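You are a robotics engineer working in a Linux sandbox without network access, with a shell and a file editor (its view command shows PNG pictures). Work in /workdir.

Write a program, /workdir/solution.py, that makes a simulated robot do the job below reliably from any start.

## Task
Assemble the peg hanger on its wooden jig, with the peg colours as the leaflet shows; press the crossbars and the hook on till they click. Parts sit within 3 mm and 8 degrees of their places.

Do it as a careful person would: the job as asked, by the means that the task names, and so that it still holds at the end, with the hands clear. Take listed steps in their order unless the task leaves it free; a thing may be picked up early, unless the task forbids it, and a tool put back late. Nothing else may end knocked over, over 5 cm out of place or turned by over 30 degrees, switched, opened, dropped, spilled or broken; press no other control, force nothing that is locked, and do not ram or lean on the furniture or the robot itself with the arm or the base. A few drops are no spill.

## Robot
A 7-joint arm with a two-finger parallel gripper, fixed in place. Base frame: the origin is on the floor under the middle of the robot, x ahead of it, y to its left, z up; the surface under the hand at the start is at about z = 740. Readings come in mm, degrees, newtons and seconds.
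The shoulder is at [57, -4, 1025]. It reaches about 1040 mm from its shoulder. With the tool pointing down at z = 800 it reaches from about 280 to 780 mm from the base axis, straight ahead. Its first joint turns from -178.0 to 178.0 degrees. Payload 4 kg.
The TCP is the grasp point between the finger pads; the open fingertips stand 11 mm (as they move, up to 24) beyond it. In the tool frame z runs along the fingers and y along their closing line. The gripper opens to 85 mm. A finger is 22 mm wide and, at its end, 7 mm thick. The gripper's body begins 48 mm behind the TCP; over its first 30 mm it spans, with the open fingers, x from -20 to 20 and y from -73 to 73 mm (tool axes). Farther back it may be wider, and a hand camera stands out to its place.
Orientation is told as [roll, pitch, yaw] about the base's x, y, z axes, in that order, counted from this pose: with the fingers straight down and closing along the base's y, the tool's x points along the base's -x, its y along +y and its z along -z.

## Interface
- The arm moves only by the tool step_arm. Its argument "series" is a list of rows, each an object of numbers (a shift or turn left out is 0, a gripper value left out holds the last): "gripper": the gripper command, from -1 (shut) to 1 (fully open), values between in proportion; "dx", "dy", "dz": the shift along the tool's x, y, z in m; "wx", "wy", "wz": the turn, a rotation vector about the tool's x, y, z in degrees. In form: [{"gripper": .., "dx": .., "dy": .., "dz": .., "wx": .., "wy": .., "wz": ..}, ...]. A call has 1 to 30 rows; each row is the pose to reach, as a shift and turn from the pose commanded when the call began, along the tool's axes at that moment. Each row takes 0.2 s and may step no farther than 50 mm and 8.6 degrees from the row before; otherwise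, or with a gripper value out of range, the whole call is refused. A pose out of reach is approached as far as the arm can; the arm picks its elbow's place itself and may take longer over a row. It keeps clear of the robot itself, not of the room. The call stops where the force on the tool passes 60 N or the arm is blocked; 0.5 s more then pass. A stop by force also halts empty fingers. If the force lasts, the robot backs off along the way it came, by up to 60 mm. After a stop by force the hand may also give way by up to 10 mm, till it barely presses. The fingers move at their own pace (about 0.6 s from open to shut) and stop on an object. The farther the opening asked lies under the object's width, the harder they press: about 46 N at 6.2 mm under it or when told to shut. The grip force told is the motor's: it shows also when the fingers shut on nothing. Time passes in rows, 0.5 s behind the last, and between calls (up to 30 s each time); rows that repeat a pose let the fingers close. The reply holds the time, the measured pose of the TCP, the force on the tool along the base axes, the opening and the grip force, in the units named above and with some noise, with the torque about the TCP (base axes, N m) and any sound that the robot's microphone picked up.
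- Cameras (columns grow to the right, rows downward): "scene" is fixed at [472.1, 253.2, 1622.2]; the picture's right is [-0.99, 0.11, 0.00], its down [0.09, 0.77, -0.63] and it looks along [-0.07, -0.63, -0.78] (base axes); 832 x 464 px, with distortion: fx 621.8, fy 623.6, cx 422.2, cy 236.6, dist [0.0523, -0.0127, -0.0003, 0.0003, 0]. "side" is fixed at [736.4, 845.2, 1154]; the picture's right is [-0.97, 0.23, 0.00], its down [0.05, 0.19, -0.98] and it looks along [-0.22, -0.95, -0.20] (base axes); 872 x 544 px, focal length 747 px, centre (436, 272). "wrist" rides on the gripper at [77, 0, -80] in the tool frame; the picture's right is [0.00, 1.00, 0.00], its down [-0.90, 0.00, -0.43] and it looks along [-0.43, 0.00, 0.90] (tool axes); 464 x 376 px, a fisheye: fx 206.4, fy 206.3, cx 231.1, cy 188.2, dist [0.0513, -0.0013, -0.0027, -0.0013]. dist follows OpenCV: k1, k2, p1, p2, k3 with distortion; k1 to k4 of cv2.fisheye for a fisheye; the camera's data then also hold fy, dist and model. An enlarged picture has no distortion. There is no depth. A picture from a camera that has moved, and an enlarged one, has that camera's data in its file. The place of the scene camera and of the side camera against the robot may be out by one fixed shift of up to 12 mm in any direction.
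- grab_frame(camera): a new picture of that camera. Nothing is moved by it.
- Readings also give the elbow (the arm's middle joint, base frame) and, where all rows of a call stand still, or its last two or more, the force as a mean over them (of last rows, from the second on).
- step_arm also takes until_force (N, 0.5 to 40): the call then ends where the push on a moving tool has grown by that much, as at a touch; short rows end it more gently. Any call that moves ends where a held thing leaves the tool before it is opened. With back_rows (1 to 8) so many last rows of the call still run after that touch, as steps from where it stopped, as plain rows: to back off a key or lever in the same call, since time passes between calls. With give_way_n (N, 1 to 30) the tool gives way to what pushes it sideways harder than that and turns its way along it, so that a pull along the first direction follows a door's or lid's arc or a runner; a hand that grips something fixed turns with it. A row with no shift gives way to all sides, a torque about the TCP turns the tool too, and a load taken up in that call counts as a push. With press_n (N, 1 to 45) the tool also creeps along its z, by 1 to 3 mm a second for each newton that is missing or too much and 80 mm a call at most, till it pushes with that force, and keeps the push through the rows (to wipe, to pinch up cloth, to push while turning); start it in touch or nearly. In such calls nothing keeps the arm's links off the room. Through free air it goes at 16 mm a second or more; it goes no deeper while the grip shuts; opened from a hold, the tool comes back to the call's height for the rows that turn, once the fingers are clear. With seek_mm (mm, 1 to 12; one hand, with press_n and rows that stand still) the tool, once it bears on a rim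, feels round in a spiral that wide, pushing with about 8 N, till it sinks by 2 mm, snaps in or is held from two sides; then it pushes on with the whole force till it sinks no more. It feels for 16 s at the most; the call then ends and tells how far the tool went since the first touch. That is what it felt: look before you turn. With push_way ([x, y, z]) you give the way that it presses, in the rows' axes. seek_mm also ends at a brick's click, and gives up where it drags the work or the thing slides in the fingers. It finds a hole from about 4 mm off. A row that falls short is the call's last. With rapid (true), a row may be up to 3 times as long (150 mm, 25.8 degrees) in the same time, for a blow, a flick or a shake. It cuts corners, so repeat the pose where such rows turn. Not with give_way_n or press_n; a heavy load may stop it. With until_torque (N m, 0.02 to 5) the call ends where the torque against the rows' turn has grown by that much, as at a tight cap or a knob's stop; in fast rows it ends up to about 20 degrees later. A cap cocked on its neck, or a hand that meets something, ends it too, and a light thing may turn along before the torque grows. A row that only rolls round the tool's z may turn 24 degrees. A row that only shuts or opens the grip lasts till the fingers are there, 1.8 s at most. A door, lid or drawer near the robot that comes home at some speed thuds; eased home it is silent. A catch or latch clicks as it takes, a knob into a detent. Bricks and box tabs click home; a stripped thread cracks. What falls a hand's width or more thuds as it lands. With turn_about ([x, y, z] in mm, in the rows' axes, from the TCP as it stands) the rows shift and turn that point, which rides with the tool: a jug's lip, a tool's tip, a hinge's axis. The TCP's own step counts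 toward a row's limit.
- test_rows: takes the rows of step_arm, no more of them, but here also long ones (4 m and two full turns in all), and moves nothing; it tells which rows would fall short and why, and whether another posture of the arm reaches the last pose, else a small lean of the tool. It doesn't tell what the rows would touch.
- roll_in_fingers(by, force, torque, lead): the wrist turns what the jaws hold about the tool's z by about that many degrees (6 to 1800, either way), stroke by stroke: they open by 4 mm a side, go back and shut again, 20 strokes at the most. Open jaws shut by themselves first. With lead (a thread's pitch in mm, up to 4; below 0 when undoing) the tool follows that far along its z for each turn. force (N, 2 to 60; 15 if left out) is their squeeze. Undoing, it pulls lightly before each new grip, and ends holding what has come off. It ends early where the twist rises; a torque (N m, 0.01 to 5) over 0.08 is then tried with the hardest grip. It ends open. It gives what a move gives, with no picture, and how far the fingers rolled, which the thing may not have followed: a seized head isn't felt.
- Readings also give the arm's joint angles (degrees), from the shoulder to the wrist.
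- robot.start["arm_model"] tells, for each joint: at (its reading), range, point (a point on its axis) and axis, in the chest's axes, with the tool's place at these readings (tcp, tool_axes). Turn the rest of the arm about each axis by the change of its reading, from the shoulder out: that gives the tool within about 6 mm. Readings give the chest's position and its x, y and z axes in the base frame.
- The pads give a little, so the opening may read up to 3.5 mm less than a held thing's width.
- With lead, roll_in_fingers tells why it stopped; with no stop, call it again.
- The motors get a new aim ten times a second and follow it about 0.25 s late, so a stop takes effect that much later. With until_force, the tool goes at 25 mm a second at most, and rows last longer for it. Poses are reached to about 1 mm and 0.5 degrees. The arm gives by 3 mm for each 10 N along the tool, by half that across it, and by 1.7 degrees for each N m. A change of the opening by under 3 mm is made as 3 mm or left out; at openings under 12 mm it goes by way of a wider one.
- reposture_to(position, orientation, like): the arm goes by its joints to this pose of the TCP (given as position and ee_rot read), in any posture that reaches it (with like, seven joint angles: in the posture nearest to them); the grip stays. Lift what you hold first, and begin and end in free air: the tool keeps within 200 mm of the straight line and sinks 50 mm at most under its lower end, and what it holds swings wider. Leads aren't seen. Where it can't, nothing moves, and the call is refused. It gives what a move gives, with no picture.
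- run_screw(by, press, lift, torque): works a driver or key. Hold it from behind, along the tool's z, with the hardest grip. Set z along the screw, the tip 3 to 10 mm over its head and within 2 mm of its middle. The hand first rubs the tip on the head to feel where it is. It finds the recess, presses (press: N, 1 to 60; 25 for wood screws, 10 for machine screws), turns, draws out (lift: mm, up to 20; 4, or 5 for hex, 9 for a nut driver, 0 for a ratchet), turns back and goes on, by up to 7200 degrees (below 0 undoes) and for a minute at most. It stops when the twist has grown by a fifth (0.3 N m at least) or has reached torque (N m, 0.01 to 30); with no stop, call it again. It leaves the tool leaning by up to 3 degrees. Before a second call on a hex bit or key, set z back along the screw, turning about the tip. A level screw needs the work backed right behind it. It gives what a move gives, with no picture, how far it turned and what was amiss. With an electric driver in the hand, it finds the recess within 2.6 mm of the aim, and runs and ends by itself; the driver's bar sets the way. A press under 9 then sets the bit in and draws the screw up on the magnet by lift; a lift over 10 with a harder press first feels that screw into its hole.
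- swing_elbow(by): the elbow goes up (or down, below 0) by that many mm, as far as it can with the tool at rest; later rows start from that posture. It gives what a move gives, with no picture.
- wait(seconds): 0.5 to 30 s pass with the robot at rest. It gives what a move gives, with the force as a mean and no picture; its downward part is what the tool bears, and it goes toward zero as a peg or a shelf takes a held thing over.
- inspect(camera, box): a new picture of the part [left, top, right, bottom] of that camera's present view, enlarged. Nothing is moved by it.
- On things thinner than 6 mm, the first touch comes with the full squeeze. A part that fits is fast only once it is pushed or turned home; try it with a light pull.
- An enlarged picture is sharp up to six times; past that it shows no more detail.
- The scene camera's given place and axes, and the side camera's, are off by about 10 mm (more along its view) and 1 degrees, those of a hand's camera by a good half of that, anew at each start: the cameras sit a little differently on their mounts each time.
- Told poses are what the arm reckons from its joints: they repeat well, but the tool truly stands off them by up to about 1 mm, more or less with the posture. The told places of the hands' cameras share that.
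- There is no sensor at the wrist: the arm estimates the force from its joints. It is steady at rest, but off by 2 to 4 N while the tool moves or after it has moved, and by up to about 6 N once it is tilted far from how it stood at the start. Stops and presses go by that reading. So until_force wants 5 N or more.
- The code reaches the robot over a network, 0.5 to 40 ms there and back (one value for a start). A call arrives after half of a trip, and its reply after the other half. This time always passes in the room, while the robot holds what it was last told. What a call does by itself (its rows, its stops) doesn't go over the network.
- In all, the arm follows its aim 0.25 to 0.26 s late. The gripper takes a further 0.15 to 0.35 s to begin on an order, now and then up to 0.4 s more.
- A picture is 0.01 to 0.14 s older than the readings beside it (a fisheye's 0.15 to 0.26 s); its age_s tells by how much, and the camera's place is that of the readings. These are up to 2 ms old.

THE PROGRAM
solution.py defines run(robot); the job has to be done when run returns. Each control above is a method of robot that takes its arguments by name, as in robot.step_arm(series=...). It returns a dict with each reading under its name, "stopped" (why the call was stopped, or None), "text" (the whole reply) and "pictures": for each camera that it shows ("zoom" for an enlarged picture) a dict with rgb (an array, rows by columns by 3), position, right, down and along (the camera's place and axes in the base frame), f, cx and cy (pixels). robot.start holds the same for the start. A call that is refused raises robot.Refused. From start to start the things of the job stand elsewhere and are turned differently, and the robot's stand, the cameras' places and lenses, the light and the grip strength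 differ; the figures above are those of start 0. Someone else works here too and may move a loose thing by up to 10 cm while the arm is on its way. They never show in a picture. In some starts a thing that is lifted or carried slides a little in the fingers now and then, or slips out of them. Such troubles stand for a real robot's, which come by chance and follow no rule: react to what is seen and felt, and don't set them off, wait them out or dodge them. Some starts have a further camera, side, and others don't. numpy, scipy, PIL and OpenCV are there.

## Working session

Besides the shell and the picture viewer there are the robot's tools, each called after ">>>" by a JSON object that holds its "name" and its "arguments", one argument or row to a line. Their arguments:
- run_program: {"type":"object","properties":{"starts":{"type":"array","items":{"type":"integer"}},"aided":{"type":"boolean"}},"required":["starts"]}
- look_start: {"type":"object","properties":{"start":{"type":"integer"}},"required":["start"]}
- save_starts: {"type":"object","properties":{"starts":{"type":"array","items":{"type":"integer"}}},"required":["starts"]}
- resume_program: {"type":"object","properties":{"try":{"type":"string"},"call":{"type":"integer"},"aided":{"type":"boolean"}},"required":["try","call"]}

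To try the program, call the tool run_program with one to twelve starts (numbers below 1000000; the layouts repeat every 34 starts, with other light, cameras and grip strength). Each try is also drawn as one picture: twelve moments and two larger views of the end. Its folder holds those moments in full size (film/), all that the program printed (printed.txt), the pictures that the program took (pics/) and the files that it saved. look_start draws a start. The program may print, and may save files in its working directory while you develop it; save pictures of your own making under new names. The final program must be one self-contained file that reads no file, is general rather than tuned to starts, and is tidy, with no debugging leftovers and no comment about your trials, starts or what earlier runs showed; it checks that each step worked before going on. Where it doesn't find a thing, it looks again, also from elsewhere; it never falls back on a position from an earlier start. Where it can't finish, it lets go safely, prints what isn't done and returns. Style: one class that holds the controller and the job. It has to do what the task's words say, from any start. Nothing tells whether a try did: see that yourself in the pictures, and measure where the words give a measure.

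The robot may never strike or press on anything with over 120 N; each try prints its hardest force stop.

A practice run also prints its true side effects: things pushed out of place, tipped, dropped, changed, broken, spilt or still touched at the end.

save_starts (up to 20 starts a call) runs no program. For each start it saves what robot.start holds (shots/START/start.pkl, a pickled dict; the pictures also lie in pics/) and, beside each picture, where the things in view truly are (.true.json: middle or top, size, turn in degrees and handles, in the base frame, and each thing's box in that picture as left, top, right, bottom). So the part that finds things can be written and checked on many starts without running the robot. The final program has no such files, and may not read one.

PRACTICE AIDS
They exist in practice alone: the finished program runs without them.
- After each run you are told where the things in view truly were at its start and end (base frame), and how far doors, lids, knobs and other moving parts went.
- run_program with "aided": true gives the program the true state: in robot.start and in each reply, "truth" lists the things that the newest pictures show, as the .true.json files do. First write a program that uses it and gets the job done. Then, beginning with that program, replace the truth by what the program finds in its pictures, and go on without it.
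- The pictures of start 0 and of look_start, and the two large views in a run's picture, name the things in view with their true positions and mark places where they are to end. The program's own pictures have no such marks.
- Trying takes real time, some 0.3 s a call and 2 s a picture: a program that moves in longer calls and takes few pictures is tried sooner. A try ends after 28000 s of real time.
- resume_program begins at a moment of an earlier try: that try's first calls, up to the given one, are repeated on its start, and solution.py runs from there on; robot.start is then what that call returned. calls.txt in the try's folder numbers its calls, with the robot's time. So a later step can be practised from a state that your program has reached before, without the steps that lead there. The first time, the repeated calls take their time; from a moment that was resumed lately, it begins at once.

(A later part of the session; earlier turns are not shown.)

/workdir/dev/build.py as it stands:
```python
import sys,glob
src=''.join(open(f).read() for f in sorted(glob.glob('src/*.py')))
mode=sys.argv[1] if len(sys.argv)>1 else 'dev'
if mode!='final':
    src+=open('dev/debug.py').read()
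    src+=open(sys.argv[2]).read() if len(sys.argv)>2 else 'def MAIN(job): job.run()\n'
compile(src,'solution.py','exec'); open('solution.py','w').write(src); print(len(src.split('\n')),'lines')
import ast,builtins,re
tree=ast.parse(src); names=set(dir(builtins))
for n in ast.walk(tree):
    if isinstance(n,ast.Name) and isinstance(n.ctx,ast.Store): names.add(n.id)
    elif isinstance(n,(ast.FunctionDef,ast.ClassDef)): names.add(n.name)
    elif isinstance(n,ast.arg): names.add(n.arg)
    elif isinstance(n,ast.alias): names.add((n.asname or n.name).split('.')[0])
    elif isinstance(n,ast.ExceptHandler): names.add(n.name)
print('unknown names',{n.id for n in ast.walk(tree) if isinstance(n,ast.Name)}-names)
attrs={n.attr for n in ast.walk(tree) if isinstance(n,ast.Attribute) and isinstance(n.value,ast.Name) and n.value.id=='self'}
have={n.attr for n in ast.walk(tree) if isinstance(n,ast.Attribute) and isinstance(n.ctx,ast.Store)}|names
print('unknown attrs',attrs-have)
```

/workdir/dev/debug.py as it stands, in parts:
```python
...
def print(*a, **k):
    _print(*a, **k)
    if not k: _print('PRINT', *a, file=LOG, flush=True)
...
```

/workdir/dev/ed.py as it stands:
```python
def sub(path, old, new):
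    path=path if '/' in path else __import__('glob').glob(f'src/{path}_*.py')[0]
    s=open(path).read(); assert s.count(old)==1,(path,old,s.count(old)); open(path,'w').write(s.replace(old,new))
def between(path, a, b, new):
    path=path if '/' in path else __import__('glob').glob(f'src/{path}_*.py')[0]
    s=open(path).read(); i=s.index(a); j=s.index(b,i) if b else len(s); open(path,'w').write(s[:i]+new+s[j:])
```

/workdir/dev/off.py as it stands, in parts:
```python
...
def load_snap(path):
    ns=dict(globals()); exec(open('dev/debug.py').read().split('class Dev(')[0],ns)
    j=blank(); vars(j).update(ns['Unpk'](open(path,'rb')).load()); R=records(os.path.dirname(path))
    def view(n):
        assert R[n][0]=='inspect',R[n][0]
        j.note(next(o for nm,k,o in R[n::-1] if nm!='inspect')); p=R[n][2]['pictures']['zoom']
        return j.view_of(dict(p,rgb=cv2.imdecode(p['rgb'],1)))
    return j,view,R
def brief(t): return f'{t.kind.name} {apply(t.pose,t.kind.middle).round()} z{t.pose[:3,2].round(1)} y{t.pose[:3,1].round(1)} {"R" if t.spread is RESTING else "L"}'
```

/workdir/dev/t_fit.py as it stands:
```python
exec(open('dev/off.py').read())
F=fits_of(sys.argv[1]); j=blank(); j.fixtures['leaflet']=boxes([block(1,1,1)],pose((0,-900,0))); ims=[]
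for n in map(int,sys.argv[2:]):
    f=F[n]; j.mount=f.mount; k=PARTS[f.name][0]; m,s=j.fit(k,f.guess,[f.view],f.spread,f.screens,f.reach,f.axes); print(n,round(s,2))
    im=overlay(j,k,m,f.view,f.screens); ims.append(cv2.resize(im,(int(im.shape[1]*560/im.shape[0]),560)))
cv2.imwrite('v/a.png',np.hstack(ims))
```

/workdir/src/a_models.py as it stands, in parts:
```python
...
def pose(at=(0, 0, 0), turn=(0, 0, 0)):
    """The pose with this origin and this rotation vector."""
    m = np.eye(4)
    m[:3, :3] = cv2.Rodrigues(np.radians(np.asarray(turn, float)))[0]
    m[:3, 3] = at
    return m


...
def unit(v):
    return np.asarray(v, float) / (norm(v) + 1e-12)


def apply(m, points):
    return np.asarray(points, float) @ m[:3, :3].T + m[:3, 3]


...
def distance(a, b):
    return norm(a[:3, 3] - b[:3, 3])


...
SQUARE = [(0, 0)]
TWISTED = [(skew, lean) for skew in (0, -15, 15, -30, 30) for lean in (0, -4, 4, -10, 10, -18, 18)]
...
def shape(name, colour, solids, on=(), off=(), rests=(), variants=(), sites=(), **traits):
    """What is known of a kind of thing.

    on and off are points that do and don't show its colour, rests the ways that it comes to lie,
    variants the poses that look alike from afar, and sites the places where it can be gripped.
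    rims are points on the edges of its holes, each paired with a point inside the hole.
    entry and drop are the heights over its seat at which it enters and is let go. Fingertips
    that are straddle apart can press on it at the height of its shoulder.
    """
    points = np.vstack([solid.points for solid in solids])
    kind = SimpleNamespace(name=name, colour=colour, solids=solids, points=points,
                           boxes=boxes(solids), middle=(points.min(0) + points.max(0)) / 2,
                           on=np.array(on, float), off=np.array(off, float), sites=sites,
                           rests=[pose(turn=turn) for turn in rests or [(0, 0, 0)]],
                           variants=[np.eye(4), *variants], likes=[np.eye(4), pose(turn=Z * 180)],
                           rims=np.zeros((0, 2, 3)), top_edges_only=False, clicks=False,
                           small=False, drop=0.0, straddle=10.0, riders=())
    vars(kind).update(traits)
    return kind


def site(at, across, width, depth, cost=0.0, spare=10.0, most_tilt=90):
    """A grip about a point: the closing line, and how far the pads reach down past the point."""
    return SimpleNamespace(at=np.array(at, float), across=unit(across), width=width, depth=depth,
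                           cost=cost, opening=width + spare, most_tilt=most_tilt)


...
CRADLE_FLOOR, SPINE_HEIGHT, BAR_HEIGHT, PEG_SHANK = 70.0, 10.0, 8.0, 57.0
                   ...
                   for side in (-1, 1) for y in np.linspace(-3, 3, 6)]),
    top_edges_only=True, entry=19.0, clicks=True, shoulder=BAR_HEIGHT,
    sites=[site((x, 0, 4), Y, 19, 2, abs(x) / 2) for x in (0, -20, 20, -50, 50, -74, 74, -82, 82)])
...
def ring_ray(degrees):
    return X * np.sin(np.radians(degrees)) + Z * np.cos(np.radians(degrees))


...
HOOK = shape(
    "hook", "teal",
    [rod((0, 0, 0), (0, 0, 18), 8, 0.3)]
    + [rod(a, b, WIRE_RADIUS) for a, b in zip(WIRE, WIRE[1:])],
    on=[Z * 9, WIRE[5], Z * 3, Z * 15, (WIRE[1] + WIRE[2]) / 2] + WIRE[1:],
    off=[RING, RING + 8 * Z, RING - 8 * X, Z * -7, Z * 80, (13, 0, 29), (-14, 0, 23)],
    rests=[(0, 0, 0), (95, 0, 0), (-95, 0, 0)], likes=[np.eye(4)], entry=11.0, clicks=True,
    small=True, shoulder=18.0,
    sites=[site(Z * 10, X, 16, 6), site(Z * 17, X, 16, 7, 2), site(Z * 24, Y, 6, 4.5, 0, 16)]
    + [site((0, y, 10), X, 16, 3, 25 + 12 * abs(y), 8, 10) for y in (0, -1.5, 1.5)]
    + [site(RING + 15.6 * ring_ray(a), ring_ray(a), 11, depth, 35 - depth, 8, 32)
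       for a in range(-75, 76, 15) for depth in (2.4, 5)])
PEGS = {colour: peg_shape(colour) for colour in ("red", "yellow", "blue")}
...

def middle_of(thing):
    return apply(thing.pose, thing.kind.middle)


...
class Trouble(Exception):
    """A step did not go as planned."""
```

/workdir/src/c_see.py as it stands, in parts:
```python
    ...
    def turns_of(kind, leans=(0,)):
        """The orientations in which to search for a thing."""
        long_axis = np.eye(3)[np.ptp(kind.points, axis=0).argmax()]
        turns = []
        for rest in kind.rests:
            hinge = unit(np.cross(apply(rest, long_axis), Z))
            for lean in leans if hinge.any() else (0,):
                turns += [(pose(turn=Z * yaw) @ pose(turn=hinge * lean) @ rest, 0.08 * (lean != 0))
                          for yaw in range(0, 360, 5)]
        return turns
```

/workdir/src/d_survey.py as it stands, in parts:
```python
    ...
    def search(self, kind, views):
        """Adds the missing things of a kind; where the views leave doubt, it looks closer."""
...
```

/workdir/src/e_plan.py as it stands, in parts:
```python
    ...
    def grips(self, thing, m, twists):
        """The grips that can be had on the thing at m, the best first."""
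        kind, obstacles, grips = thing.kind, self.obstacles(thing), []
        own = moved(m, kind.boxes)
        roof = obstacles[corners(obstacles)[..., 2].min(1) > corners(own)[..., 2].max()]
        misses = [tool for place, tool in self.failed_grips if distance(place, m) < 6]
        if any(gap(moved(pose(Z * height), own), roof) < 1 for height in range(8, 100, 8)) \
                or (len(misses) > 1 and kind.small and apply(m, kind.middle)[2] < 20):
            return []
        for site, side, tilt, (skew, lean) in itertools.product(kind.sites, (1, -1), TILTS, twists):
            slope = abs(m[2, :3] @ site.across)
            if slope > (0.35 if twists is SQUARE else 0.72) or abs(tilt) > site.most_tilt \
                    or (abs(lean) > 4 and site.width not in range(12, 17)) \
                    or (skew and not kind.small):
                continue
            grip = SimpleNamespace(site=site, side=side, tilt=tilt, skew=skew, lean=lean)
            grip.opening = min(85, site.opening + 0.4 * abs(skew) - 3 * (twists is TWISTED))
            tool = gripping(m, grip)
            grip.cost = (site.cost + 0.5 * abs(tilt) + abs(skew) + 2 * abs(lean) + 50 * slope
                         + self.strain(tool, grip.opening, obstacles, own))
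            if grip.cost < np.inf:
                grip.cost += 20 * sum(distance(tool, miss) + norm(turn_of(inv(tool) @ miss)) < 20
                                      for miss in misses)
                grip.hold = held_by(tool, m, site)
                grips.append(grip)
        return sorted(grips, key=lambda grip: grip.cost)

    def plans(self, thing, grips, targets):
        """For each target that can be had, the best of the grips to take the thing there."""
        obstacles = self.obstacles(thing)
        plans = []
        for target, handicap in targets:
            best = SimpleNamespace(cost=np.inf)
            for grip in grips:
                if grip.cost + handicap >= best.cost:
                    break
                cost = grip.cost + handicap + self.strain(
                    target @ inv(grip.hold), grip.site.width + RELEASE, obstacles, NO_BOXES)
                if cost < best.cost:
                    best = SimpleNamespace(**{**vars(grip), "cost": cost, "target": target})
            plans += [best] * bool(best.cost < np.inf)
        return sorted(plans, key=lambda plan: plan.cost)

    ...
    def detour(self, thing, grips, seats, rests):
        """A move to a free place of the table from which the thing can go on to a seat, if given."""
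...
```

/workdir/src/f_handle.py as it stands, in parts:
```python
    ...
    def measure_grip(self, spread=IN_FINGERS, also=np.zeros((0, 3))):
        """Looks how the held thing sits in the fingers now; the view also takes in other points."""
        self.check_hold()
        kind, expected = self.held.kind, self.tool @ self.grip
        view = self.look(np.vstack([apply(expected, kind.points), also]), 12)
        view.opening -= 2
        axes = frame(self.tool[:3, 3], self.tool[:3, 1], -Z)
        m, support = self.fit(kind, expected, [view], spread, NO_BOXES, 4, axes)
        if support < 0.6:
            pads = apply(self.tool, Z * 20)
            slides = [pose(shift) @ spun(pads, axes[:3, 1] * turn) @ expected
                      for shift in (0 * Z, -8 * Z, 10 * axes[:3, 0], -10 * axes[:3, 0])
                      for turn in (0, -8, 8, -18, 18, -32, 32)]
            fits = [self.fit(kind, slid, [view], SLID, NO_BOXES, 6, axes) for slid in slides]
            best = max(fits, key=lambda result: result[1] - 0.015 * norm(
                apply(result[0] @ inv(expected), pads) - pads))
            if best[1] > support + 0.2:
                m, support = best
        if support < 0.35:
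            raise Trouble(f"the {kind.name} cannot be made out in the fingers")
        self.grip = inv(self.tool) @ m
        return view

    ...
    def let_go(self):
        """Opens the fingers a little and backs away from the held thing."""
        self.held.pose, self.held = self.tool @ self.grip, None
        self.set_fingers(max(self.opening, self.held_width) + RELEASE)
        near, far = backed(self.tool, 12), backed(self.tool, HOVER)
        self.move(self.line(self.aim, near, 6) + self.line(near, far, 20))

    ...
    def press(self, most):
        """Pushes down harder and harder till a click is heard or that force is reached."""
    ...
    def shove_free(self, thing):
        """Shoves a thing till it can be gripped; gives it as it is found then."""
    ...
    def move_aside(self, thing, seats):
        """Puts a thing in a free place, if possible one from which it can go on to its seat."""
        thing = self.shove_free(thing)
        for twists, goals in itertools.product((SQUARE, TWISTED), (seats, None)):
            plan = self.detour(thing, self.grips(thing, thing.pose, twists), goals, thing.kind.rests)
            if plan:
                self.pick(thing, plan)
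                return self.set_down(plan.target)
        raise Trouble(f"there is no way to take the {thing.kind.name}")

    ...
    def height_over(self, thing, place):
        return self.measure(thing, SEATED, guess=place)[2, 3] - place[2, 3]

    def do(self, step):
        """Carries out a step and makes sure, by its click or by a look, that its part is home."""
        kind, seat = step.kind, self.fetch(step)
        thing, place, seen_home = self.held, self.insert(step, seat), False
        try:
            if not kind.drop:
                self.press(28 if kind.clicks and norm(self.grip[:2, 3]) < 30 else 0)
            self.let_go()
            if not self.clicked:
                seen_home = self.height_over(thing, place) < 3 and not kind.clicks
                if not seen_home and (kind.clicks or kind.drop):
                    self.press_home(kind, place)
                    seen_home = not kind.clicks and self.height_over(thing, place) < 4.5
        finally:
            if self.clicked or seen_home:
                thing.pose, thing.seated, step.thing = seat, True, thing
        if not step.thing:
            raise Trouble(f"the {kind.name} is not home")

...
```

```bash
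cd /workdir && python dev/t_fit.py 038_start361 54; for f in runs/03[68]_*/log.txt; do grep -A2 "INSERT spine" $f | grep "spine v1" | awk '{printf "%s ", $6}'; done; echo; for f in runs/03[68]_*/log.txt; do grep -A2 "INSERT crossbar" $f | grep "crossbar v1" | awk '{printf "%s ", $6}'; done; echo;  for f in runs/03[68]_*/log.txt; do grep -A2 "INSERT .* peg" $f | grep "peg v1" | awk '{print $7}'; done | sort -n | head -12 | tr '\n' ' '
```

```text
54 0.14
0.95 0.92 0.90 0.92 0.90 0.92 0.66 0.92 0.95 0.92 0.90 0.91 0.94 0.14 0.92 0.84 0.94 0.95 0.68 
0.79 0.97 0.97 0.87 0.99 0.96 0.86 0.85 0.85 0.84 0.97 0.99 0.95 0.66 0.97 0.89 0.60 0.92 0.97 0.94 0.98 0.96 0.90 0.97 0.94 0.97 0.97 0.94 0.98 0.97 0.73 0.83 0.95 0.95 0.94 0.97 0.72 0.92 0.88 0.98 0.97 0.97 0.99 0.99 0.94 0.97 0.99 0.98 0.82 0.90 0.98 0.92 0.67 0.97 
0.78 0.81 0.82 0.84 0.84 0.85 0.85 0.85 0.86 0.86 0.87 0.87 
```

View /workdir/v/a.png

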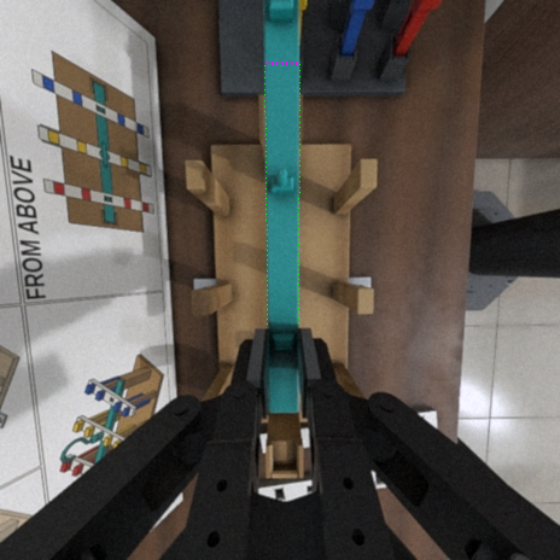

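```bash
cd /workdir && L=runs/038_start363/log.txt; for n in 39 67 94; do grep -A8 "^#$n PICK" $L | cut -c1-130 | grep -v "^#.*REVIEW" | sed -n '1p;3p;5,8p'; done; L=runs/036_start342/log.txt;  grep -A7 "^#35 PICK" $L | cut -c1-130| sed -n '1p;3p;5,8p'; L=runs/038_start360/log.txt;  grep -A7 "^#412 PICK" $L | cut -c1-130| sed -n '1p;3p;5,8p'; grep -A7 "^#41 PICK" runs/036_start344/log.txt | cut -c1-130| sed -n '1p;3p;5,8p'; grep -h -A7 "PICK hook.* w 11" runs/0[23]*/log.txt | grep -E "PICK| g0 " | cut -c1-135 | sed 's/.*site/site/; s/->.*//; s/.*g0.*op/  op/' | paste - - | head -30
```

```text
#39 PICK hook [-139.7 -38.1 9.5][-15 125.4 -115] site [-15 0 56] w 11 side 1 tilt -4 0 0 cost 70 -> [272.1 56.1 9.5][-95 -0 -0]
#42  fit52 hook v1 sup 0.94 [-139.8 -37.4 9.5][-15.1 125.3 -115] d [-0 0.7 0] [-0.1 -0 0.1]
#44  step3  [-112.5 -81.9 86.5] psi -91 lean 4 err [-0.6 -0.1 -0.4] 0.3 F [0 0 1] op 19.6  
#45  step17 uf [-111.8 -86.1 27] psi -91 lean 4 err [0.2 -0.1 -0.1] 0.3 F [-1 -1 2] op 19.6  
#46  step3 g0 [-111.9 -87.5 31.2] psi -91 lean 4 err [0 -1.6 4.1] 0.4 F [0 -1 7] op 0.0  
#47  step3 g19 [-111.8 -87.5 31.5] psi -91 lean 4 err [0.1 -1.5 4.4] 0.4 F [-2 -1 2] op 18.7  
#67 PICK hook [-139.8 -35.8 9.5][-14.5 125.7 -115.2] site [15 0 56] w 11 side -1 tilt -4 0 0 cost 87 -> [161 94 9.5][-85.3 49.3 -4
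#70  fit102 hook v1 sup 0.96 [-140.1 -35.4 9.5][-14.6 125.5 -115.2] d [-0.2 0.4 0] [-0.1 -0 0.2]
#72  step17 uf [-143 -91.1 27.1] psi -62 lean 4 err [-0.1 0.3 0] 0.3 F [0 -1 2] op 19.1  
#73  step3 g0 [-144.8 -92.4 30.6] psi -62 lean 4 err [-2 -1 3.5] 0.1 F [-2 -2 7] op 0.0  
#74  step3 g19 [-144.9 -92.2 30.8] psi -62 lean 4 err [-2.1 -0.9 3.7] 0.1 F [0 -1 2] op 18.7  
PRINT the fingers have missed the hook
#94 PICK hook [-148.3 -38.4 9.5][-22.9 120.9 -110.8] site [-15 0 56] w 11 side 1 tilt 4 0 0 cost 72 -> [-192.1 -87.9 9.5][-72.9 -7
#97  fit152 hook v1 sup 0.91 [-148.1 -37.8 9.5][-22.7 121 -110.9] d [0.2 0.6 0] [-0 -0 -0.2]
#99  step18 uf [-113.4 -85.5 27.3] psi -84 lean 4 err [0.4 -0.1 0.2] 0.2 F [0 0 3] op 19.6  
#100  step3 g0 [-113.7 -86.8 30.5] psi -84 lean 4 err [0.1 -1.3 3.4] 0.4 F [0 -1 4] op 0.0  
#101  step3 g19 [-113.6 -86.7 30.6] psi -84 lean 4 err [0.2 -1.3 3.5] 0.4 F [0 -1 0] op 18.7  
PRINT the fingers have missed the hook
#35 PICK hook [-134.1 28.8 9.5][-16.3 -124.7 114.3] site [-8 0 65] w 11 side 1 tilt -4 0 0 cost 83 -> [314.2 -39.1 9.5][-92.6 24.8
#37  fit52 hook v1 sup 0.86 [-134.3 28.3 9.5][-16.4 -124.7 114.2] d [-0.3 -0.5 0] [-0 0 -0.1]
#39  step17 uf [-142.5 -35.5 25.8] psi -165 lean 4 err [-0.5 0.3 -0.4] 0.2 F [0 -1 0] op 19.7  
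#40  step3 g0 [-142.9 -35.6 26.4] psi -165 lean 4 err [-0.8 0.2 0.2] 0.3 F [0 -2 1] op 10.3  
#41  step6  [-142.2 -35.9 66.1] psi -165 lean 4 err [-0.1 -0 -0.1] 0.2 F [-1 -1 0] op 10.3  
#41 SET_DOWN
#412 PICK hook [-314.7 -5.9 15.5][-62 87.6 -80.3] site [15 0 56] w 11 side -1 tilt 0 0 0 cost 38 -> [252.1 36.1 9.5][-95 -0 -0]
#414  fit186 hook v1 sup 0.95 [-314.5 -5.7 15.5][-61.9 87.7 -80.5] d [0.1 0.1 0] [-0 -0.1 -0.2]
#416  step18 uf [-267.7 -38.4 32.1] psi -5 lean 0 err [-0.3 0.1 -0.2] 0.1 F [2 0 3] op 19.2  
#417  step3 g0 [-269.1 -39.1 32.8] psi -5 lean 0 err [-1.6 -0.6 0.5] 0.2 F [0 -3 2] op 9.6  
#418  step7  [-267.3 -38.4 72.5] psi -5 lean 0 err [0.1 0.1 0.2] 0.1 F [0 -1 -2] op 9.6  
#418 SET_DOWN
#41 PICK hook [-49.8 -101.9 8.9][-83.9 19.1 -19.3] site [-8 0 65] w 11 side 1 tilt -4 0 0 cost 69 -> [327.9 72.1 9.5][-72.9 -72.9 
#43  fit52 hook v1 sup 0.91 [-49.6 -101.2 7.7][-81.1 19.2 -17.2] d [-0.4 0.8 0.4] [3.2 0.6 1.1]
#45  step22 uf [-31.6 -39 33.7] psi 6 lean 4 err [-0 0.1 4.2] 0.2 F [-2 1 4] op 19.2  
#46  step3  [-31.8 -39 34.6] psi 6 lean 4 err [0.2 0.2 0.3] 0.1 F [-1 -1 -2] op 19.2  
#47  step3 g0 [-31.7 -39.1 34.7] psi 6 lean 4 err [0.2 0 0.3] 0.1 F [-1 -1 -2] op 10.9  
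#48  step7  [-32.1 -39.2 74.2] psi 6 lean 4 err [-0.2 -0.1 -0.2] 0.1 F [-1 -1 -3] op 10.9  
site [-8 0 65] w 11 side 1 tilt 0 cost 53 	  op 10.9  
site [-8 0 65] w 11 side 1 tilt -4 0 0 cost 72 	  op 11.2  
site [-8 0 65] w 11 side 1 tilt -4 0 0 cost 51 	  op 0.0  
site [-8 0 65] w 11 side 1 tilt 0 0 0 cost 45 	  op 0.0  
site [-14 0 59] w 11 side -1 tilt 20 0 0 cost 30 	  op 6.3  
site [-8 0 65] w 11 side 1 tilt -4 0 0 cost 72 	  op 10.9  
site [-11 0 63] w 11 side 1 tilt 32 0 0 cost 46 	  op 7.3  
site [-8 0 65] w 11 side 1 tilt -4 0 0 cost 54 	  op 10.9  
site [14 0 59] w 11 side -1 tilt 0 0 0 cost 35 	  op 10.7  
site [-8 0 65] w 11 side -1 tilt 0 0 0 cost 61 	  op 10.8  
site [-14 0 59] w 11 side -1 tilt 0 0 0 cost 23 	site [11 0 63] w 11 side -1 tilt -20 0 0 cost 47 
  op 0.0  	site [11 0 63] w 11 side -1 tilt -20 0 0 cost 42 
  op 0.0  	site [11 0 63] w 11 side -1 tilt -20 0 0 cost 39 
  op 6.4  	site [15 0 56] w 11 side -1 tilt -4 0 0 cost 24 
  op 6.5  	site [-8 0 65] w 11 side 1 tilt -4 0 0 cost 83 
  op 10.3  	site [-8 0 65] w 11 side 1 tilt -4 0 0 cost 69 
  op 10.9  	site [-14 0 59] w 11 side -1 tilt 20 0 0 cost 45 
  op 6.5  	site [-14 0 59] w 11 side -1 tilt 4 0 0 cost 41 
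site [11 0 63] w 11 side -1 tilt -20 0 0 cost 46 	  op 6.5  
site [15 0 56] w 11 side -1 tilt 0 0 0 cost 38 	  op 9.6  
site [-15 0 56] w 11 side 1 tilt -4 0 0 cost 70 	  op 0.0  
site [15 0 56] w 11 side -1 tilt -4 0 0 cost 87 	  op 0.0  
site [-15 0 56] w 11 side 1 tilt 4 0 0 cost 72 	  op 0.0  
```

```bash
cd /workdir && python - <<'E'
exec(open('dev/ed.py').read())
sub('f','''        if support < 0.6:
            pads = apply(self.tool, Z * 20)''','''        if kind is HOOK:  # Too little of it shows to tell which way it may have slid.
            support = 1.4 * support * (distance(m, expected) < 2.5)
        elif support < 0.6:
            pads = apply(self.tool, Z * 20)''')
sub('f','''            if not kind.drop:
                self.press(28 if kind.clicks and norm(self.grip[:2, 3]) < 30 else 0)
            self.let_go()
            if not self.clicked:
                seen_home = self.height_over(thing, place) < 3 and not kind.clicks
''','''            if not kind.drop:
                self.press(kind.push * (norm(self.grip[:2, 3]) < 30))
            if kind is HOOK and not self.clicked:
                raise Trouble("the hook does not click")
            self.let_go()
            if not self.clicked:
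                seen_home = self.height_over(thing, place) < 3 and not kind.clicks
''')
sub('f','''        thing = self.shove_free(thing)
        for twists, goals in itertools.product((SQUARE, TWISTED), (seats, None)):
            plan = self.detour(thing, self.grips(thing, thing.pose, twists), goals, thing.kind.rests)
''','''        thing = self.shove_free(thing)
        grips = self.grips(thing, thing.pose, SQUARE)
        if not grips or grips[0].cost > 30:
            grips = cheapest_first(grips + self.grips(thing, thing.pose, TWISTED))
        for goals in (seats, None):
            plan = self.detour(thing, grips, goals, thing.kind.rests)
''')
sub('e','return sorted(grips, key=lambda grip: grip.cost)','return cheapest_first(grips)')
sub('e','return sorted(plans, key=lambda plan: plan.cost)','return cheapest_first(plans)')
sub('a','''def middle_of(thing):''','''def cheapest_first(options):
    return sorted(options, key=lambda option: option.cost)


def middle_of(thing):''')
sub('a','small=False, drop=0.0, straddle=10.0, riders=())','small=False, drop=0.0, push=0.0, straddle=10.0, riders=(), perches=[])')
sub('a','top_edges_only=True, entry=19.0, clicks=True, shoulder=BAR_HEIGHT,','top_edges_only=True, entry=19.0, clicks=True, push=28.0, shoulder=BAR_HEIGHT,')
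sub('a','    small=True, shoulder=18.0,\n','    small=True, push=48.0, perches=[pose(turn=Y * 90), pose(turn=Y * -90)],\n')
sub('a','ring_ray(a), 11, depth, 35 - depth, 8, 32)\n       for a in range(-75, 76, 15) for depth in (2.4, 5)])','ring_ray(a), 11, depth, 50 - 4 * depth, 8, 32)\n       for a in range(-75, 76, 15) for depth in (2.6, 3.4, 4.2)])')
sub('c','''        for rest in kind.rests:
            hinge = unit(np.cross(apply(rest, long_axis), Z))
            for lean in leans if hinge.any() else (0,):''','''        for rest in kind.rests + kind.perches * any(leans):
            hinge = unit(np.cross(apply(rest, long_axis), Z))
            for lean in leans if hinge.any() else (0,):''')
E
cat > /tmp/t.py <<'E'
exec(open('dev/off.py').read())
j,view,R=load_snap('runs/038_start353/snap455.pkl')
ns=[n for n in range(455,500) if R[n][0]=='inspect']; V=[view(n) for n in ns[3:12]]
j.things=[t for t in j.things if t.seated]; j.held=None
def cu(p): print('close',p.round()); return []
j.close_ups=cu
f0=j.identify
def ident(k,m,v):
    t,s=f0(k,m,v); print('cand',apply(m,k.middle).round(),brief(t),round(s,2)); return t,s
j.identify=ident
t=time.time(); j.search(HOOK,V); print([brief(t) for t in j.things if t.kind is HOOK],time.time()-t)
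j,view,R=load_snap('runs/038_start363/snap39.pkl'); view(max(n for n in range(39) if R[n][0]=='inspect'))
h=[t for t in j.things if t.kind is HOOK][0]
for tw in (SQUARE,TWISTED):
    t=time.time(); G=j.grips(h,h.pose,tw); print(len(G),[(g.site.at.round(),g.site.depth,g.tilt,g.skew,g.lean,round(g.cost)) for g in G[:4]],round(time.time()-t,1))
E
python /tmp/t.py
```

```text
cand [39 6 111] hook [40 7 109] z[-1 0 -0.1] y[-0 -1 -0] L 0.21
[] 1.8813261985778809
7 [(array([-15, 0, 56]), 4.2, 0, 0, 0, 42), (array([-15, 0, 56]), 4.2, -4, 0, 0, 44), (array([-15, 0, 56]), 3.4, 0, 0, 0, 45), (array([-15, 0, 56]), 3.4, -4, 0, 0, 47)] 0.7
178 [(array([0, 0, 10]), 6, 4, 0, 10, 39), (array([0, 0, 10]), 6, 4, 0, -18, 40), (array([0, 0, 10]), 6, 0, 0, -18, 40), (array([0, 0, 10]), 6, -4, 0, -10, 41)] 11.7
```

```bash
cd /workdir && python - <<'E'
exec(open('dev/ed.py').read())
sub('a',', riders=(), perches=[])',', riders=())')
sub('a',', perches=[pose(turn=Y * 90), pose(turn=Y * -90)],\n',',\n')
sub('c','kind.rests + kind.perches * any(leans):','kind.rests:')
E
cat > /tmp/hd.py <<'E'
SEED=2; NSET=12; MOST=3; P={'peg':0.0,'crossbar':0.3,'spine':0.5,'hook':1.0}
E
cat /tmp/hd.py dev/m_drops.py > /tmp/main.py; python dev/build.py dev /tmp/main.py
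```

```text
1839 lines
unknown names set()
unknown attrs set()
```

>>> {"name": "run_program", "arguments": {
  "starts": [366,368,369,370,372,373]
}}

```text
start 366: the program ran to its end; ended at 449 s after 200 calls; force stops 0; side effects: none; picture: runs/039_start366/film.png
truly, at the start (base frame, mm): hanger spine middle [677.0, -101.0, 754.0], turned 131.0 degrees; red peg middle [237.0, -449.0, 779.0], turned -135.0 degrees; red peg middle [237.0, -392.0, 779.0], turned -135.0 degrees; red peg middle [209.0, -534.0, 779.0], turned -135.0 degrees; red peg middle [209.0, -477.0, 779.0], turned -135.0 degrees; yellow peg middle [152.0, -477.0, 779.0], turned -135.0 degrees; yellow peg middle [294.0, -449.0, 779.0], turned -135.0 degrees; yellow peg middle [209.0, -421.0, 779.0], turned -135.0 degrees; yellow peg middle [237.0, -505.0, 779.0], turned -135.0 degrees; blue peg middle [265.0, -477.0, 779.0], turned -135.0 degrees; blue peg middle [180.0, -449.0, 779.0], turned -135.0 degrees; blue peg middle [265.0, -421.0, 779.0], turned -135.0 degrees; blue peg middle [181.0, -506.0, 779.0], turned -135.0 degrees; white crossbar middle [533.0, -195.0, 744.0], turned -130.0 degrees; white crossbar middle [374.0, -190.0, 744.0], turned 137.0 degrees; white crossbar middle [598.0, -94.0, 744.0], turned -139.0 degrees
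truly, at the end (base frame, mm): hanger spine middle [432.0, -325.0, 824.0], turned 45.0 degrees; red peg middle [237.0, -449.0, 779.0], turned -135.0 degrees; red peg middle [237.0, -392.0, 779.0], turned -135.0 degrees; red peg middle [209.0, -534.0, 779.0], turned -135.0 degrees; red peg middle [209.0, -477.0, 779.0], turned -135.0 degrees; yellow peg middle [152.0, -477.0, 779.0], turned -135.0 degrees; yellow peg middle [294.0, -449.0, 779.0], turned -135.0 degrees; yellow peg middle [209.0, -421.0, 779.0], turned -135.0 degrees; yellow peg middle [237.0, -505.0, 779.0], turned -135.0 degrees; blue peg middle [265.0, -477.0, 779.0], turned -135.0 degrees; blue peg middle [180.0, -449.0, 779.0], turned -135.0 degrees; blue peg middle [265.0, -421.0, 779.0], turned -135.0 degrees; blue peg middle [181.0, -506.0, 779.0], turned -135.0 degrees; white crossbar middle [432.0, -325.0, 824.0], turned -134.0 degrees; white crossbar middle [424.0, -394.0, 796.0], turned -128.0 degrees; white crossbar middle [485.0, -272.0, 824.0], turned -135.0 degrees
TESTDROP crossbar [-55 32 113]
the arm was stopped on its way (test)
LOST crossbar
Not done: crossbar, red peg, red peg, red peg, red peg, yellow peg, yellow peg, yellow peg, yellow peg, blue peg, blue peg, blue peg, blue peg, hook
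calls 200 cpu 199 clock 449.1

start 368: the program ran to its end; ended at 930 s after 496 calls; force stops 0; side effects: none; picture: runs/039_start368/film.png
truly, at the start (base frame, mm): hanger spine middle [776.0, -345.0, 754.0], turned -40.0 degrees; red peg middle [272.0, -626.0, 779.0], turned -135.0 degrees; red peg middle [272.0, -569.0, 779.0], turned -135.0 degrees; red peg middle [244.0, -711.0, 779.0], turned -135.0 degrees; red peg middle [244.0, -654.0, 779.0], turned -135.0 degrees; yellow peg middle [188.0, -654.0, 779.0], turned -135.0 degrees; yellow peg middle [329.0, -626.0, 779.0], turned -135.0 degrees; yellow peg middle [244.0, -597.0, 779.0], turned -135.0 degrees; yellow peg middle [273.0, -682.0, 779.0], turned -135.0 degrees; blue peg middle [301.0, -654.0, 779.0], turned -135.0 degrees; blue peg middle [216.0, -626.0, 779.0], turned -135.0 degrees; blue peg middle [301.0, -597.0, 779.0], turned -135.0 degrees; blue peg middle [216.0, -682.0, 779.0], turned -135.0 degrees; white crossbar middle [589.0, -382.0, 744.0], turned -149.0 degrees; white crossbar middle [385.0, -422.0, 744.0], turned 128.0 degrees; white crossbar middle [618.0, -276.0, 744.0], turned -133.0 degrees
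truly, at the end (base frame, mm): hanger spine middle [468.0, -502.0, 824.0], turned -135.0 degrees; red peg middle [569.0, -497.0, 805.0], turned -135.0 degrees; red peg middle [498.0, -425.0, 805.0], turned -135.0 degrees; red peg middle [473.0, -400.0, 805.0], turned -135.0 degrees; red peg middle [544.0, -472.0, 805.0], turned -135.0 degrees; yellow peg middle [491.0, -525.0, 805.0], turned -135.0 degrees; yellow peg middle [420.0, -454.0, 805.0], turned -135.0 degrees; yellow peg middle [444.0, -479.0, 805.0], turned -135.0 degrees; yellow peg middle [516.0, -550.0, 805.0], turned -135.0 degrees; blue peg middle [367.0, -507.0, 805.0], turned -134.0 degrees; blue peg middle [437.0, -578.0, 805.0], turned 45.0 degrees; blue peg middle [391.0, -531.0, 805.0], turned -135.0 degrees; blue peg middle [462.0, -603.0, 805.0], turned -135.0 degrees; white crossbar middle [415.0, -555.0, 824.0], turned -135.0 degrees; white crossbar middle [521.0, -449.0, 824.0], turned 45.0 degrees; white crossbar middle [468.0, -502.0, 824.0], turned -135.0 degrees
TESTDROP hook [133 38 114]
the arm was stopped on its way (test)
The hanger is assembled.
calls 496 cpu 102 clock 930.5

start 369: the program ran to its end; ended at 876 s after 484 calls; force stops 0; side effects: none; picture: runs/039_start369/film.png
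truly, at the start (base frame, mm): hanger spine middle [750.0, -187.0, 754.0], turned -52.0 degrees; red peg middle [343.0, -555.0, 779.0], turned -135.0 degrees; red peg middle [343.0, -499.0, 779.0], turned -135.0 degrees; red peg middle [315.0, -640.0, 779.0], turned -135.0 degrees; red peg middle [315.0, -583.0, 779.0], turned -135.0 degrees; yellow peg middle [258.0, -583.0, 779.0], turned -135.0 degrees; yellow peg middle [400.0, -555.0, 779.0], turned -135.0 degrees; yellow peg middle [315.0, -527.0, 779.0], turned -135.0 degrees; yellow peg middle [343.0, -612.0, 779.0], turned -135.0 degrees; blue peg middle [371.0, -583.0, 779.0], turned -135.0 degrees; blue peg middle [286.0, -555.0, 779.0], turned -135.0 degrees; blue peg middle [371.0, -527.0, 779.0], turned -135.0 degrees; blue peg middle [286.0, -612.0, 779.0], turned -135.0 degrees; white crossbar middle [638.0, -274.0, 744.0], turned -135.0 degrees; white crossbar middle [692.0, -251.0, 744.0], turned -133.0 degrees; white crossbar middle [732.0, -237.0, 744.0], turned -135.0 degrees
truly, at the end (base frame, mm): hanger spine middle [538.0, -431.0, 824.0], turned -135.0 degrees; red peg middle [568.0, -355.0, 805.0], turned -135.0 degrees; red peg middle [543.0, -330.0, 805.0], turned -134.0 degrees; red peg middle [639.0, -427.0, 805.0], turned -135.0 degrees; red peg middle [614.0, -402.0, 805.0], turned -135.0 degrees; yellow peg middle [562.0, -455.0, 805.0], turned -135.0 degrees; yellow peg middle [490.0, -383.0, 805.0], turned -135.0 degrees; yellow peg middle [515.0, -408.0, 805.0], turned -135.0 degrees; yellow peg middle [587.0, -479.0, 805.0], turned -135.0 degrees; blue peg middle [462.0, -461.0, 805.0], turned -135.0 degrees; blue peg middle [508.0, -507.0, 805.0], turned -135.0 degrees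; blue peg middle [437.0, -436.0, 805.0], turned -136.0 degrees; blue peg middle [533.0, -533.0, 805.0], turned -135.0 degrees; white crossbar middle [591.0, -378.0, 824.0], turned -135.0 degrees; white crossbar middle [538.0, -431.0, 824.0], turned -135.0 degrees; white crossbar middle [485.0, -484.0, 824.0], turned -135.0 degrees
TESTDROP spine [199 14 110]
the arm was stopped on its way (test)
the hook is not where it should be
The hanger is assembled.
calls 484 cpu 88 clock 876.1

start 370: the program ran to its end; ended at 1306 s after 704 calls; force stops 0; side effects: none; picture: runs/039_start370/film.png
truly, at the start (base frame, mm): hanger spine middle [598.0, -219.0, 754.0], turned -33.0 degrees; red peg middle [202.0, -626.0, 779.0], turned -135.0 degrees; red peg middle [202.0, -569.0, 779.0], turned -135.0 degrees; red peg middle [174.0, -711.0, 779.0], turned -135.0 degrees; red peg middle [174.0, -654.0, 779.0], turned -135.0 degrees; yellow peg middle [117.0, -654.0, 779.0], turned -135.0 degrees; yellow peg middle [258.0, -626.0, 779.0], turned -135.0 degrees; yellow peg middle [173.0, -597.0, 779.0], turned -135.0 degrees; yellow peg middle [202.0, -682.0, 779.0], turned -135.0 degrees; blue peg middle [230.0, -654.0, 779.0], turned -135.0 degrees; blue peg middle [145.0, -626.0, 779.0], turned -135.0 degrees; blue peg middle [230.0, -597.0, 779.0], turned -135.0 degrees; blue peg middle [145.0, -682.0, 779.0], turned -135.0 degrees; white crossbar middle [545.0, -361.0, 744.0], turned -117.0 degrees; white crossbar middle [430.0, -285.0, 744.0], turned 148.0 degrees; white crossbar middle [591.0, -307.0, 744.0], turned -135.0 degrees
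truly, at the end (base frame, mm): hanger spine middle [397.0, -502.0, 805.0], turned -135.0 degrees; red peg middle [202.0, -626.0, 779.0], turned -135.0 degrees; red peg middle [202.0, -569.0, 779.0], turned -135.0 degrees; red peg middle [174.0, -711.0, 779.0], turned -135.0 degrees; red peg middle [174.0, -654.0, 779.0], turned -135.0 degrees; yellow peg middle [117.0, -654.0, 779.0], turned -135.0 degrees; yellow peg middle [258.0, -626.0, 779.0], turned -135.0 degrees; yellow peg middle [173.0, -597.0, 779.0], turned -135.0 degrees; yellow peg middle [202.0, -682.0, 779.0], turned -135.0 degrees; blue peg middle [230.0, -654.0, 779.0], turned -135.0 degrees; blue peg middle [145.0, -626.0, 779.0], turned -135.0 degrees; blue peg middle [230.0, -597.0, 779.0], turned -135.0 degrees; blue peg middle [145.0, -682.0, 779.0], turned -135.0 degrees; white crossbar middle [509.0, -343.0, 744.0], turned -135.0 degrees; white crossbar middle [472.0, -430.0, 829.0], turned -33.0 degrees; white crossbar middle [579.0, -216.0, 744.0], turned -135.0 degrees
the arm was stopped on its way (stopped in row 6: the held thing left the tool; the commanded pose is now the measured one)
TESTDROP spine [-0 -0 94]
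the arm was stopped on its way (test)
TESTDROP crossbar [178 129 114]
the arm was stopped on its way (test)
the crossbar is not home
the crossbar is not home
the crossbar is not home
the crossbar is not home
the arm was stopped on its way (stopped in row 5: the held thing left the tool; the commanded pose is now the measured one)
LOST crossbar
the spine is not where it should be
the spine is not where it should be
the spine is not where it should be
the spine is not where it should be
Not done: crossbar, crossbar, crossbar, red peg, red peg, red peg, red peg, yellow peg, yellow peg, yellow peg, yellow peg, blue peg, blue peg, blue peg, blue peg, hook
calls 704 cpu 244 clock 1306.2

start 372: the program ran to its end; ended at 929 s after 513 calls; force stops 0; side effects: none; picture: runs/039_start372/film.png
truly, at the start (base frame, mm): hanger spine middle [683.0, -235.0, 754.0], turned -49.0 degrees; red peg middle [272.0, -626.0, 779.0], turned -135.0 degrees; red peg middle [272.0, -569.0, 779.0], turned -135.0 degrees; red peg middle [244.0, -711.0, 779.0], turned -135.0 degrees; red peg middle [244.0, -654.0, 779.0], turned -135.0 degrees; yellow peg middle [187.0, -654.0, 779.0], turned -135.0 degrees; yellow peg middle [329.0, -626.0, 779.0], turned -135.0 degrees; yellow peg middle [244.0, -598.0, 779.0], turned -135.0 degrees; yellow peg middle [272.0, -682.0, 779.0], turned -135.0 degrees; blue peg middle [301.0, -654.0, 779.0], turned -135.0 degrees; blue peg middle [216.0, -626.0, 779.0], turned -135.0 degrees; blue peg middle [301.0, -598.0, 779.0], turned -135.0 degrees; blue peg middle [216.0, -682.0, 779.0], turned -135.0 degrees; white crossbar middle [571.0, -384.0, 744.0], turned -126.0 degrees; white crossbar middle [615.0, -350.0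, 744.0], turned -139.0 degrees; white crossbar middle [653.0, -272.0, 744.0], turned -139.0 degrees
truly, at the end (base frame, mm): hanger spine middle [467.0, -503.0, 824.0], turned -135.0 degrees; red peg middle [543.0, -473.0, 805.0], turned -135.0 degrees; red peg middle [496.0, -426.0, 805.0], turned -135.0 degrees; red peg middle [471.0, -401.0, 805.0], turned -135.0 degrees; red peg middle [568.0, -497.0, 805.0], turned -135.0 degrees; yellow peg middle [515.0, -551.0, 805.0], turned -135.0 degrees; yellow peg middle [444.0, -479.0, 805.0], turned -135.0 degrees; yellow peg middle [490.0, -526.0, 805.0], turned -135.0 degrees; yellow peg middle [419.0, -454.0, 805.0], turned -136.0 degrees; blue peg middle [365.0, -508.0, 805.0], turned -136.0 degrees; blue peg middle [437.0, -579.0, 805.0], turned 46.0 degrees; blue peg middle [390.0, -533.0, 805.0], turned -135.0 degrees; blue peg middle [462.0, -604.0, 805.0], turned -132.0 degrees; white crossbar middle [520.0, -450.0, 824.0], turned -135.0 degrees; white crossbar middle [414.0, -556.0, 824.0], turned -135.0 degrees; white crossbar middle [467.0, -503.0, 824.0], turned -135.0 degrees
TESTDROP crossbar [102 4 115]
the arm was stopped on its way (test)
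TESTDROP crossbar [294 31 114]
the arm was stopped on its way (test)
the fingers met something near the hook
The hanger is assembled.
calls 513 cpu 85 clock 929.3

start 373: the program ran to its end; ended at 510 s after 229 calls; force stops 0; side effects: none; picture: runs/039_start373/film.png
truly, at the start (base frame, mm): hanger spine middle [732.0, -237.0, 754.0], turned -45.0 degrees; red peg middle [308.0, -590.0, 779.0], turned -135.0 degrees; red peg middle [308.0, -534.0, 779.0], turned -135.0 degrees; red peg middle [280.0, -675.0, 779.0], turned -135.0 degrees; red peg middle [280.0, -619.0, 779.0], turned -135.0 degrees; yellow peg middle [223.0, -619.0, 779.0], turned -135.0 degrees; yellow peg middle [364.0, -590.0, 779.0], turned -135.0 degrees; yellow peg middle [280.0, -562.0, 779.0], turned -135.0 degrees; yellow peg middle [308.0, -647.0, 779.0], turned -135.0 degrees; blue peg middle [336.0, -619.0, 779.0], turned -135.0 degrees; blue peg middle [251.0, -590.0, 779.0], turned -135.0 degrees; blue peg middle [336.0, -562.0, 779.0], turned -135.0 degrees; blue peg middle [251.0, -647.0, 779.0], turned -135.0 degrees; white crossbar middle [571.0, -312.0, 744.0], turned 37.0 degrees; white crossbar middle [761.0, -218.0, 744.0], turned 46.0 degrees; white crossbar middle [710.0, -297.0, 744.0], turned -137.0 degrees
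truly, at the end (base frame, mm): hanger spine middle [503.0, -467.0, 824.0], turned -135.0 degrees; red peg middle [308.0, -590.0, 779.0], turned -135.0 degrees; red peg middle [308.0, -534.0, 779.0], turned -135.0 degrees; red peg middle [280.0, -675.0, 779.0], turned -135.0 degrees; red peg middle [280.0, -619.0, 779.0], turned -135.0 degrees; yellow peg middle [223.0, -619.0, 779.0], turned -135.0 degrees; yellow peg middle [364.0, -590.0, 779.0], turned -135.0 degrees; yellow peg middle [280.0, -562.0, 779.0], turned -135.0 degrees; yellow peg middle [308.0, -647.0, 779.0], turned -135.0 degrees; blue peg middle [336.0, -619.0, 779.0], turned -135.0 degrees; blue peg middle [251.0, -590.0, 779.0], turned -135.0 degrees; blue peg middle [336.0, -562.0, 779.0], turned -135.0 degrees; blue peg middle [251.0, -647.0, 779.0], turned -135.0 degrees; white crossbar middle [503.0, -467.0, 824.0], turned 45.0 degrees; white crossbar middle [556.0, -415.0, 832.0], turned 45.0 degrees; white crossbar middle [556.0, -414.0, 824.0], turned -135.0 degrees
TESTDROP spine [209 -0 110]
the arm was stopped on its way (test)
TESTDROP crossbar [40 -1 115]
the arm was stopped on its way (test)
LOST crossbar
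Not done: crossbar, red peg, red peg, red peg, red peg, yellow peg, yellow peg, yellow peg, yellow peg, blue peg, blue peg, blue peg, blue peg, hook
calls 229 cpu 194 clock 509.7
```

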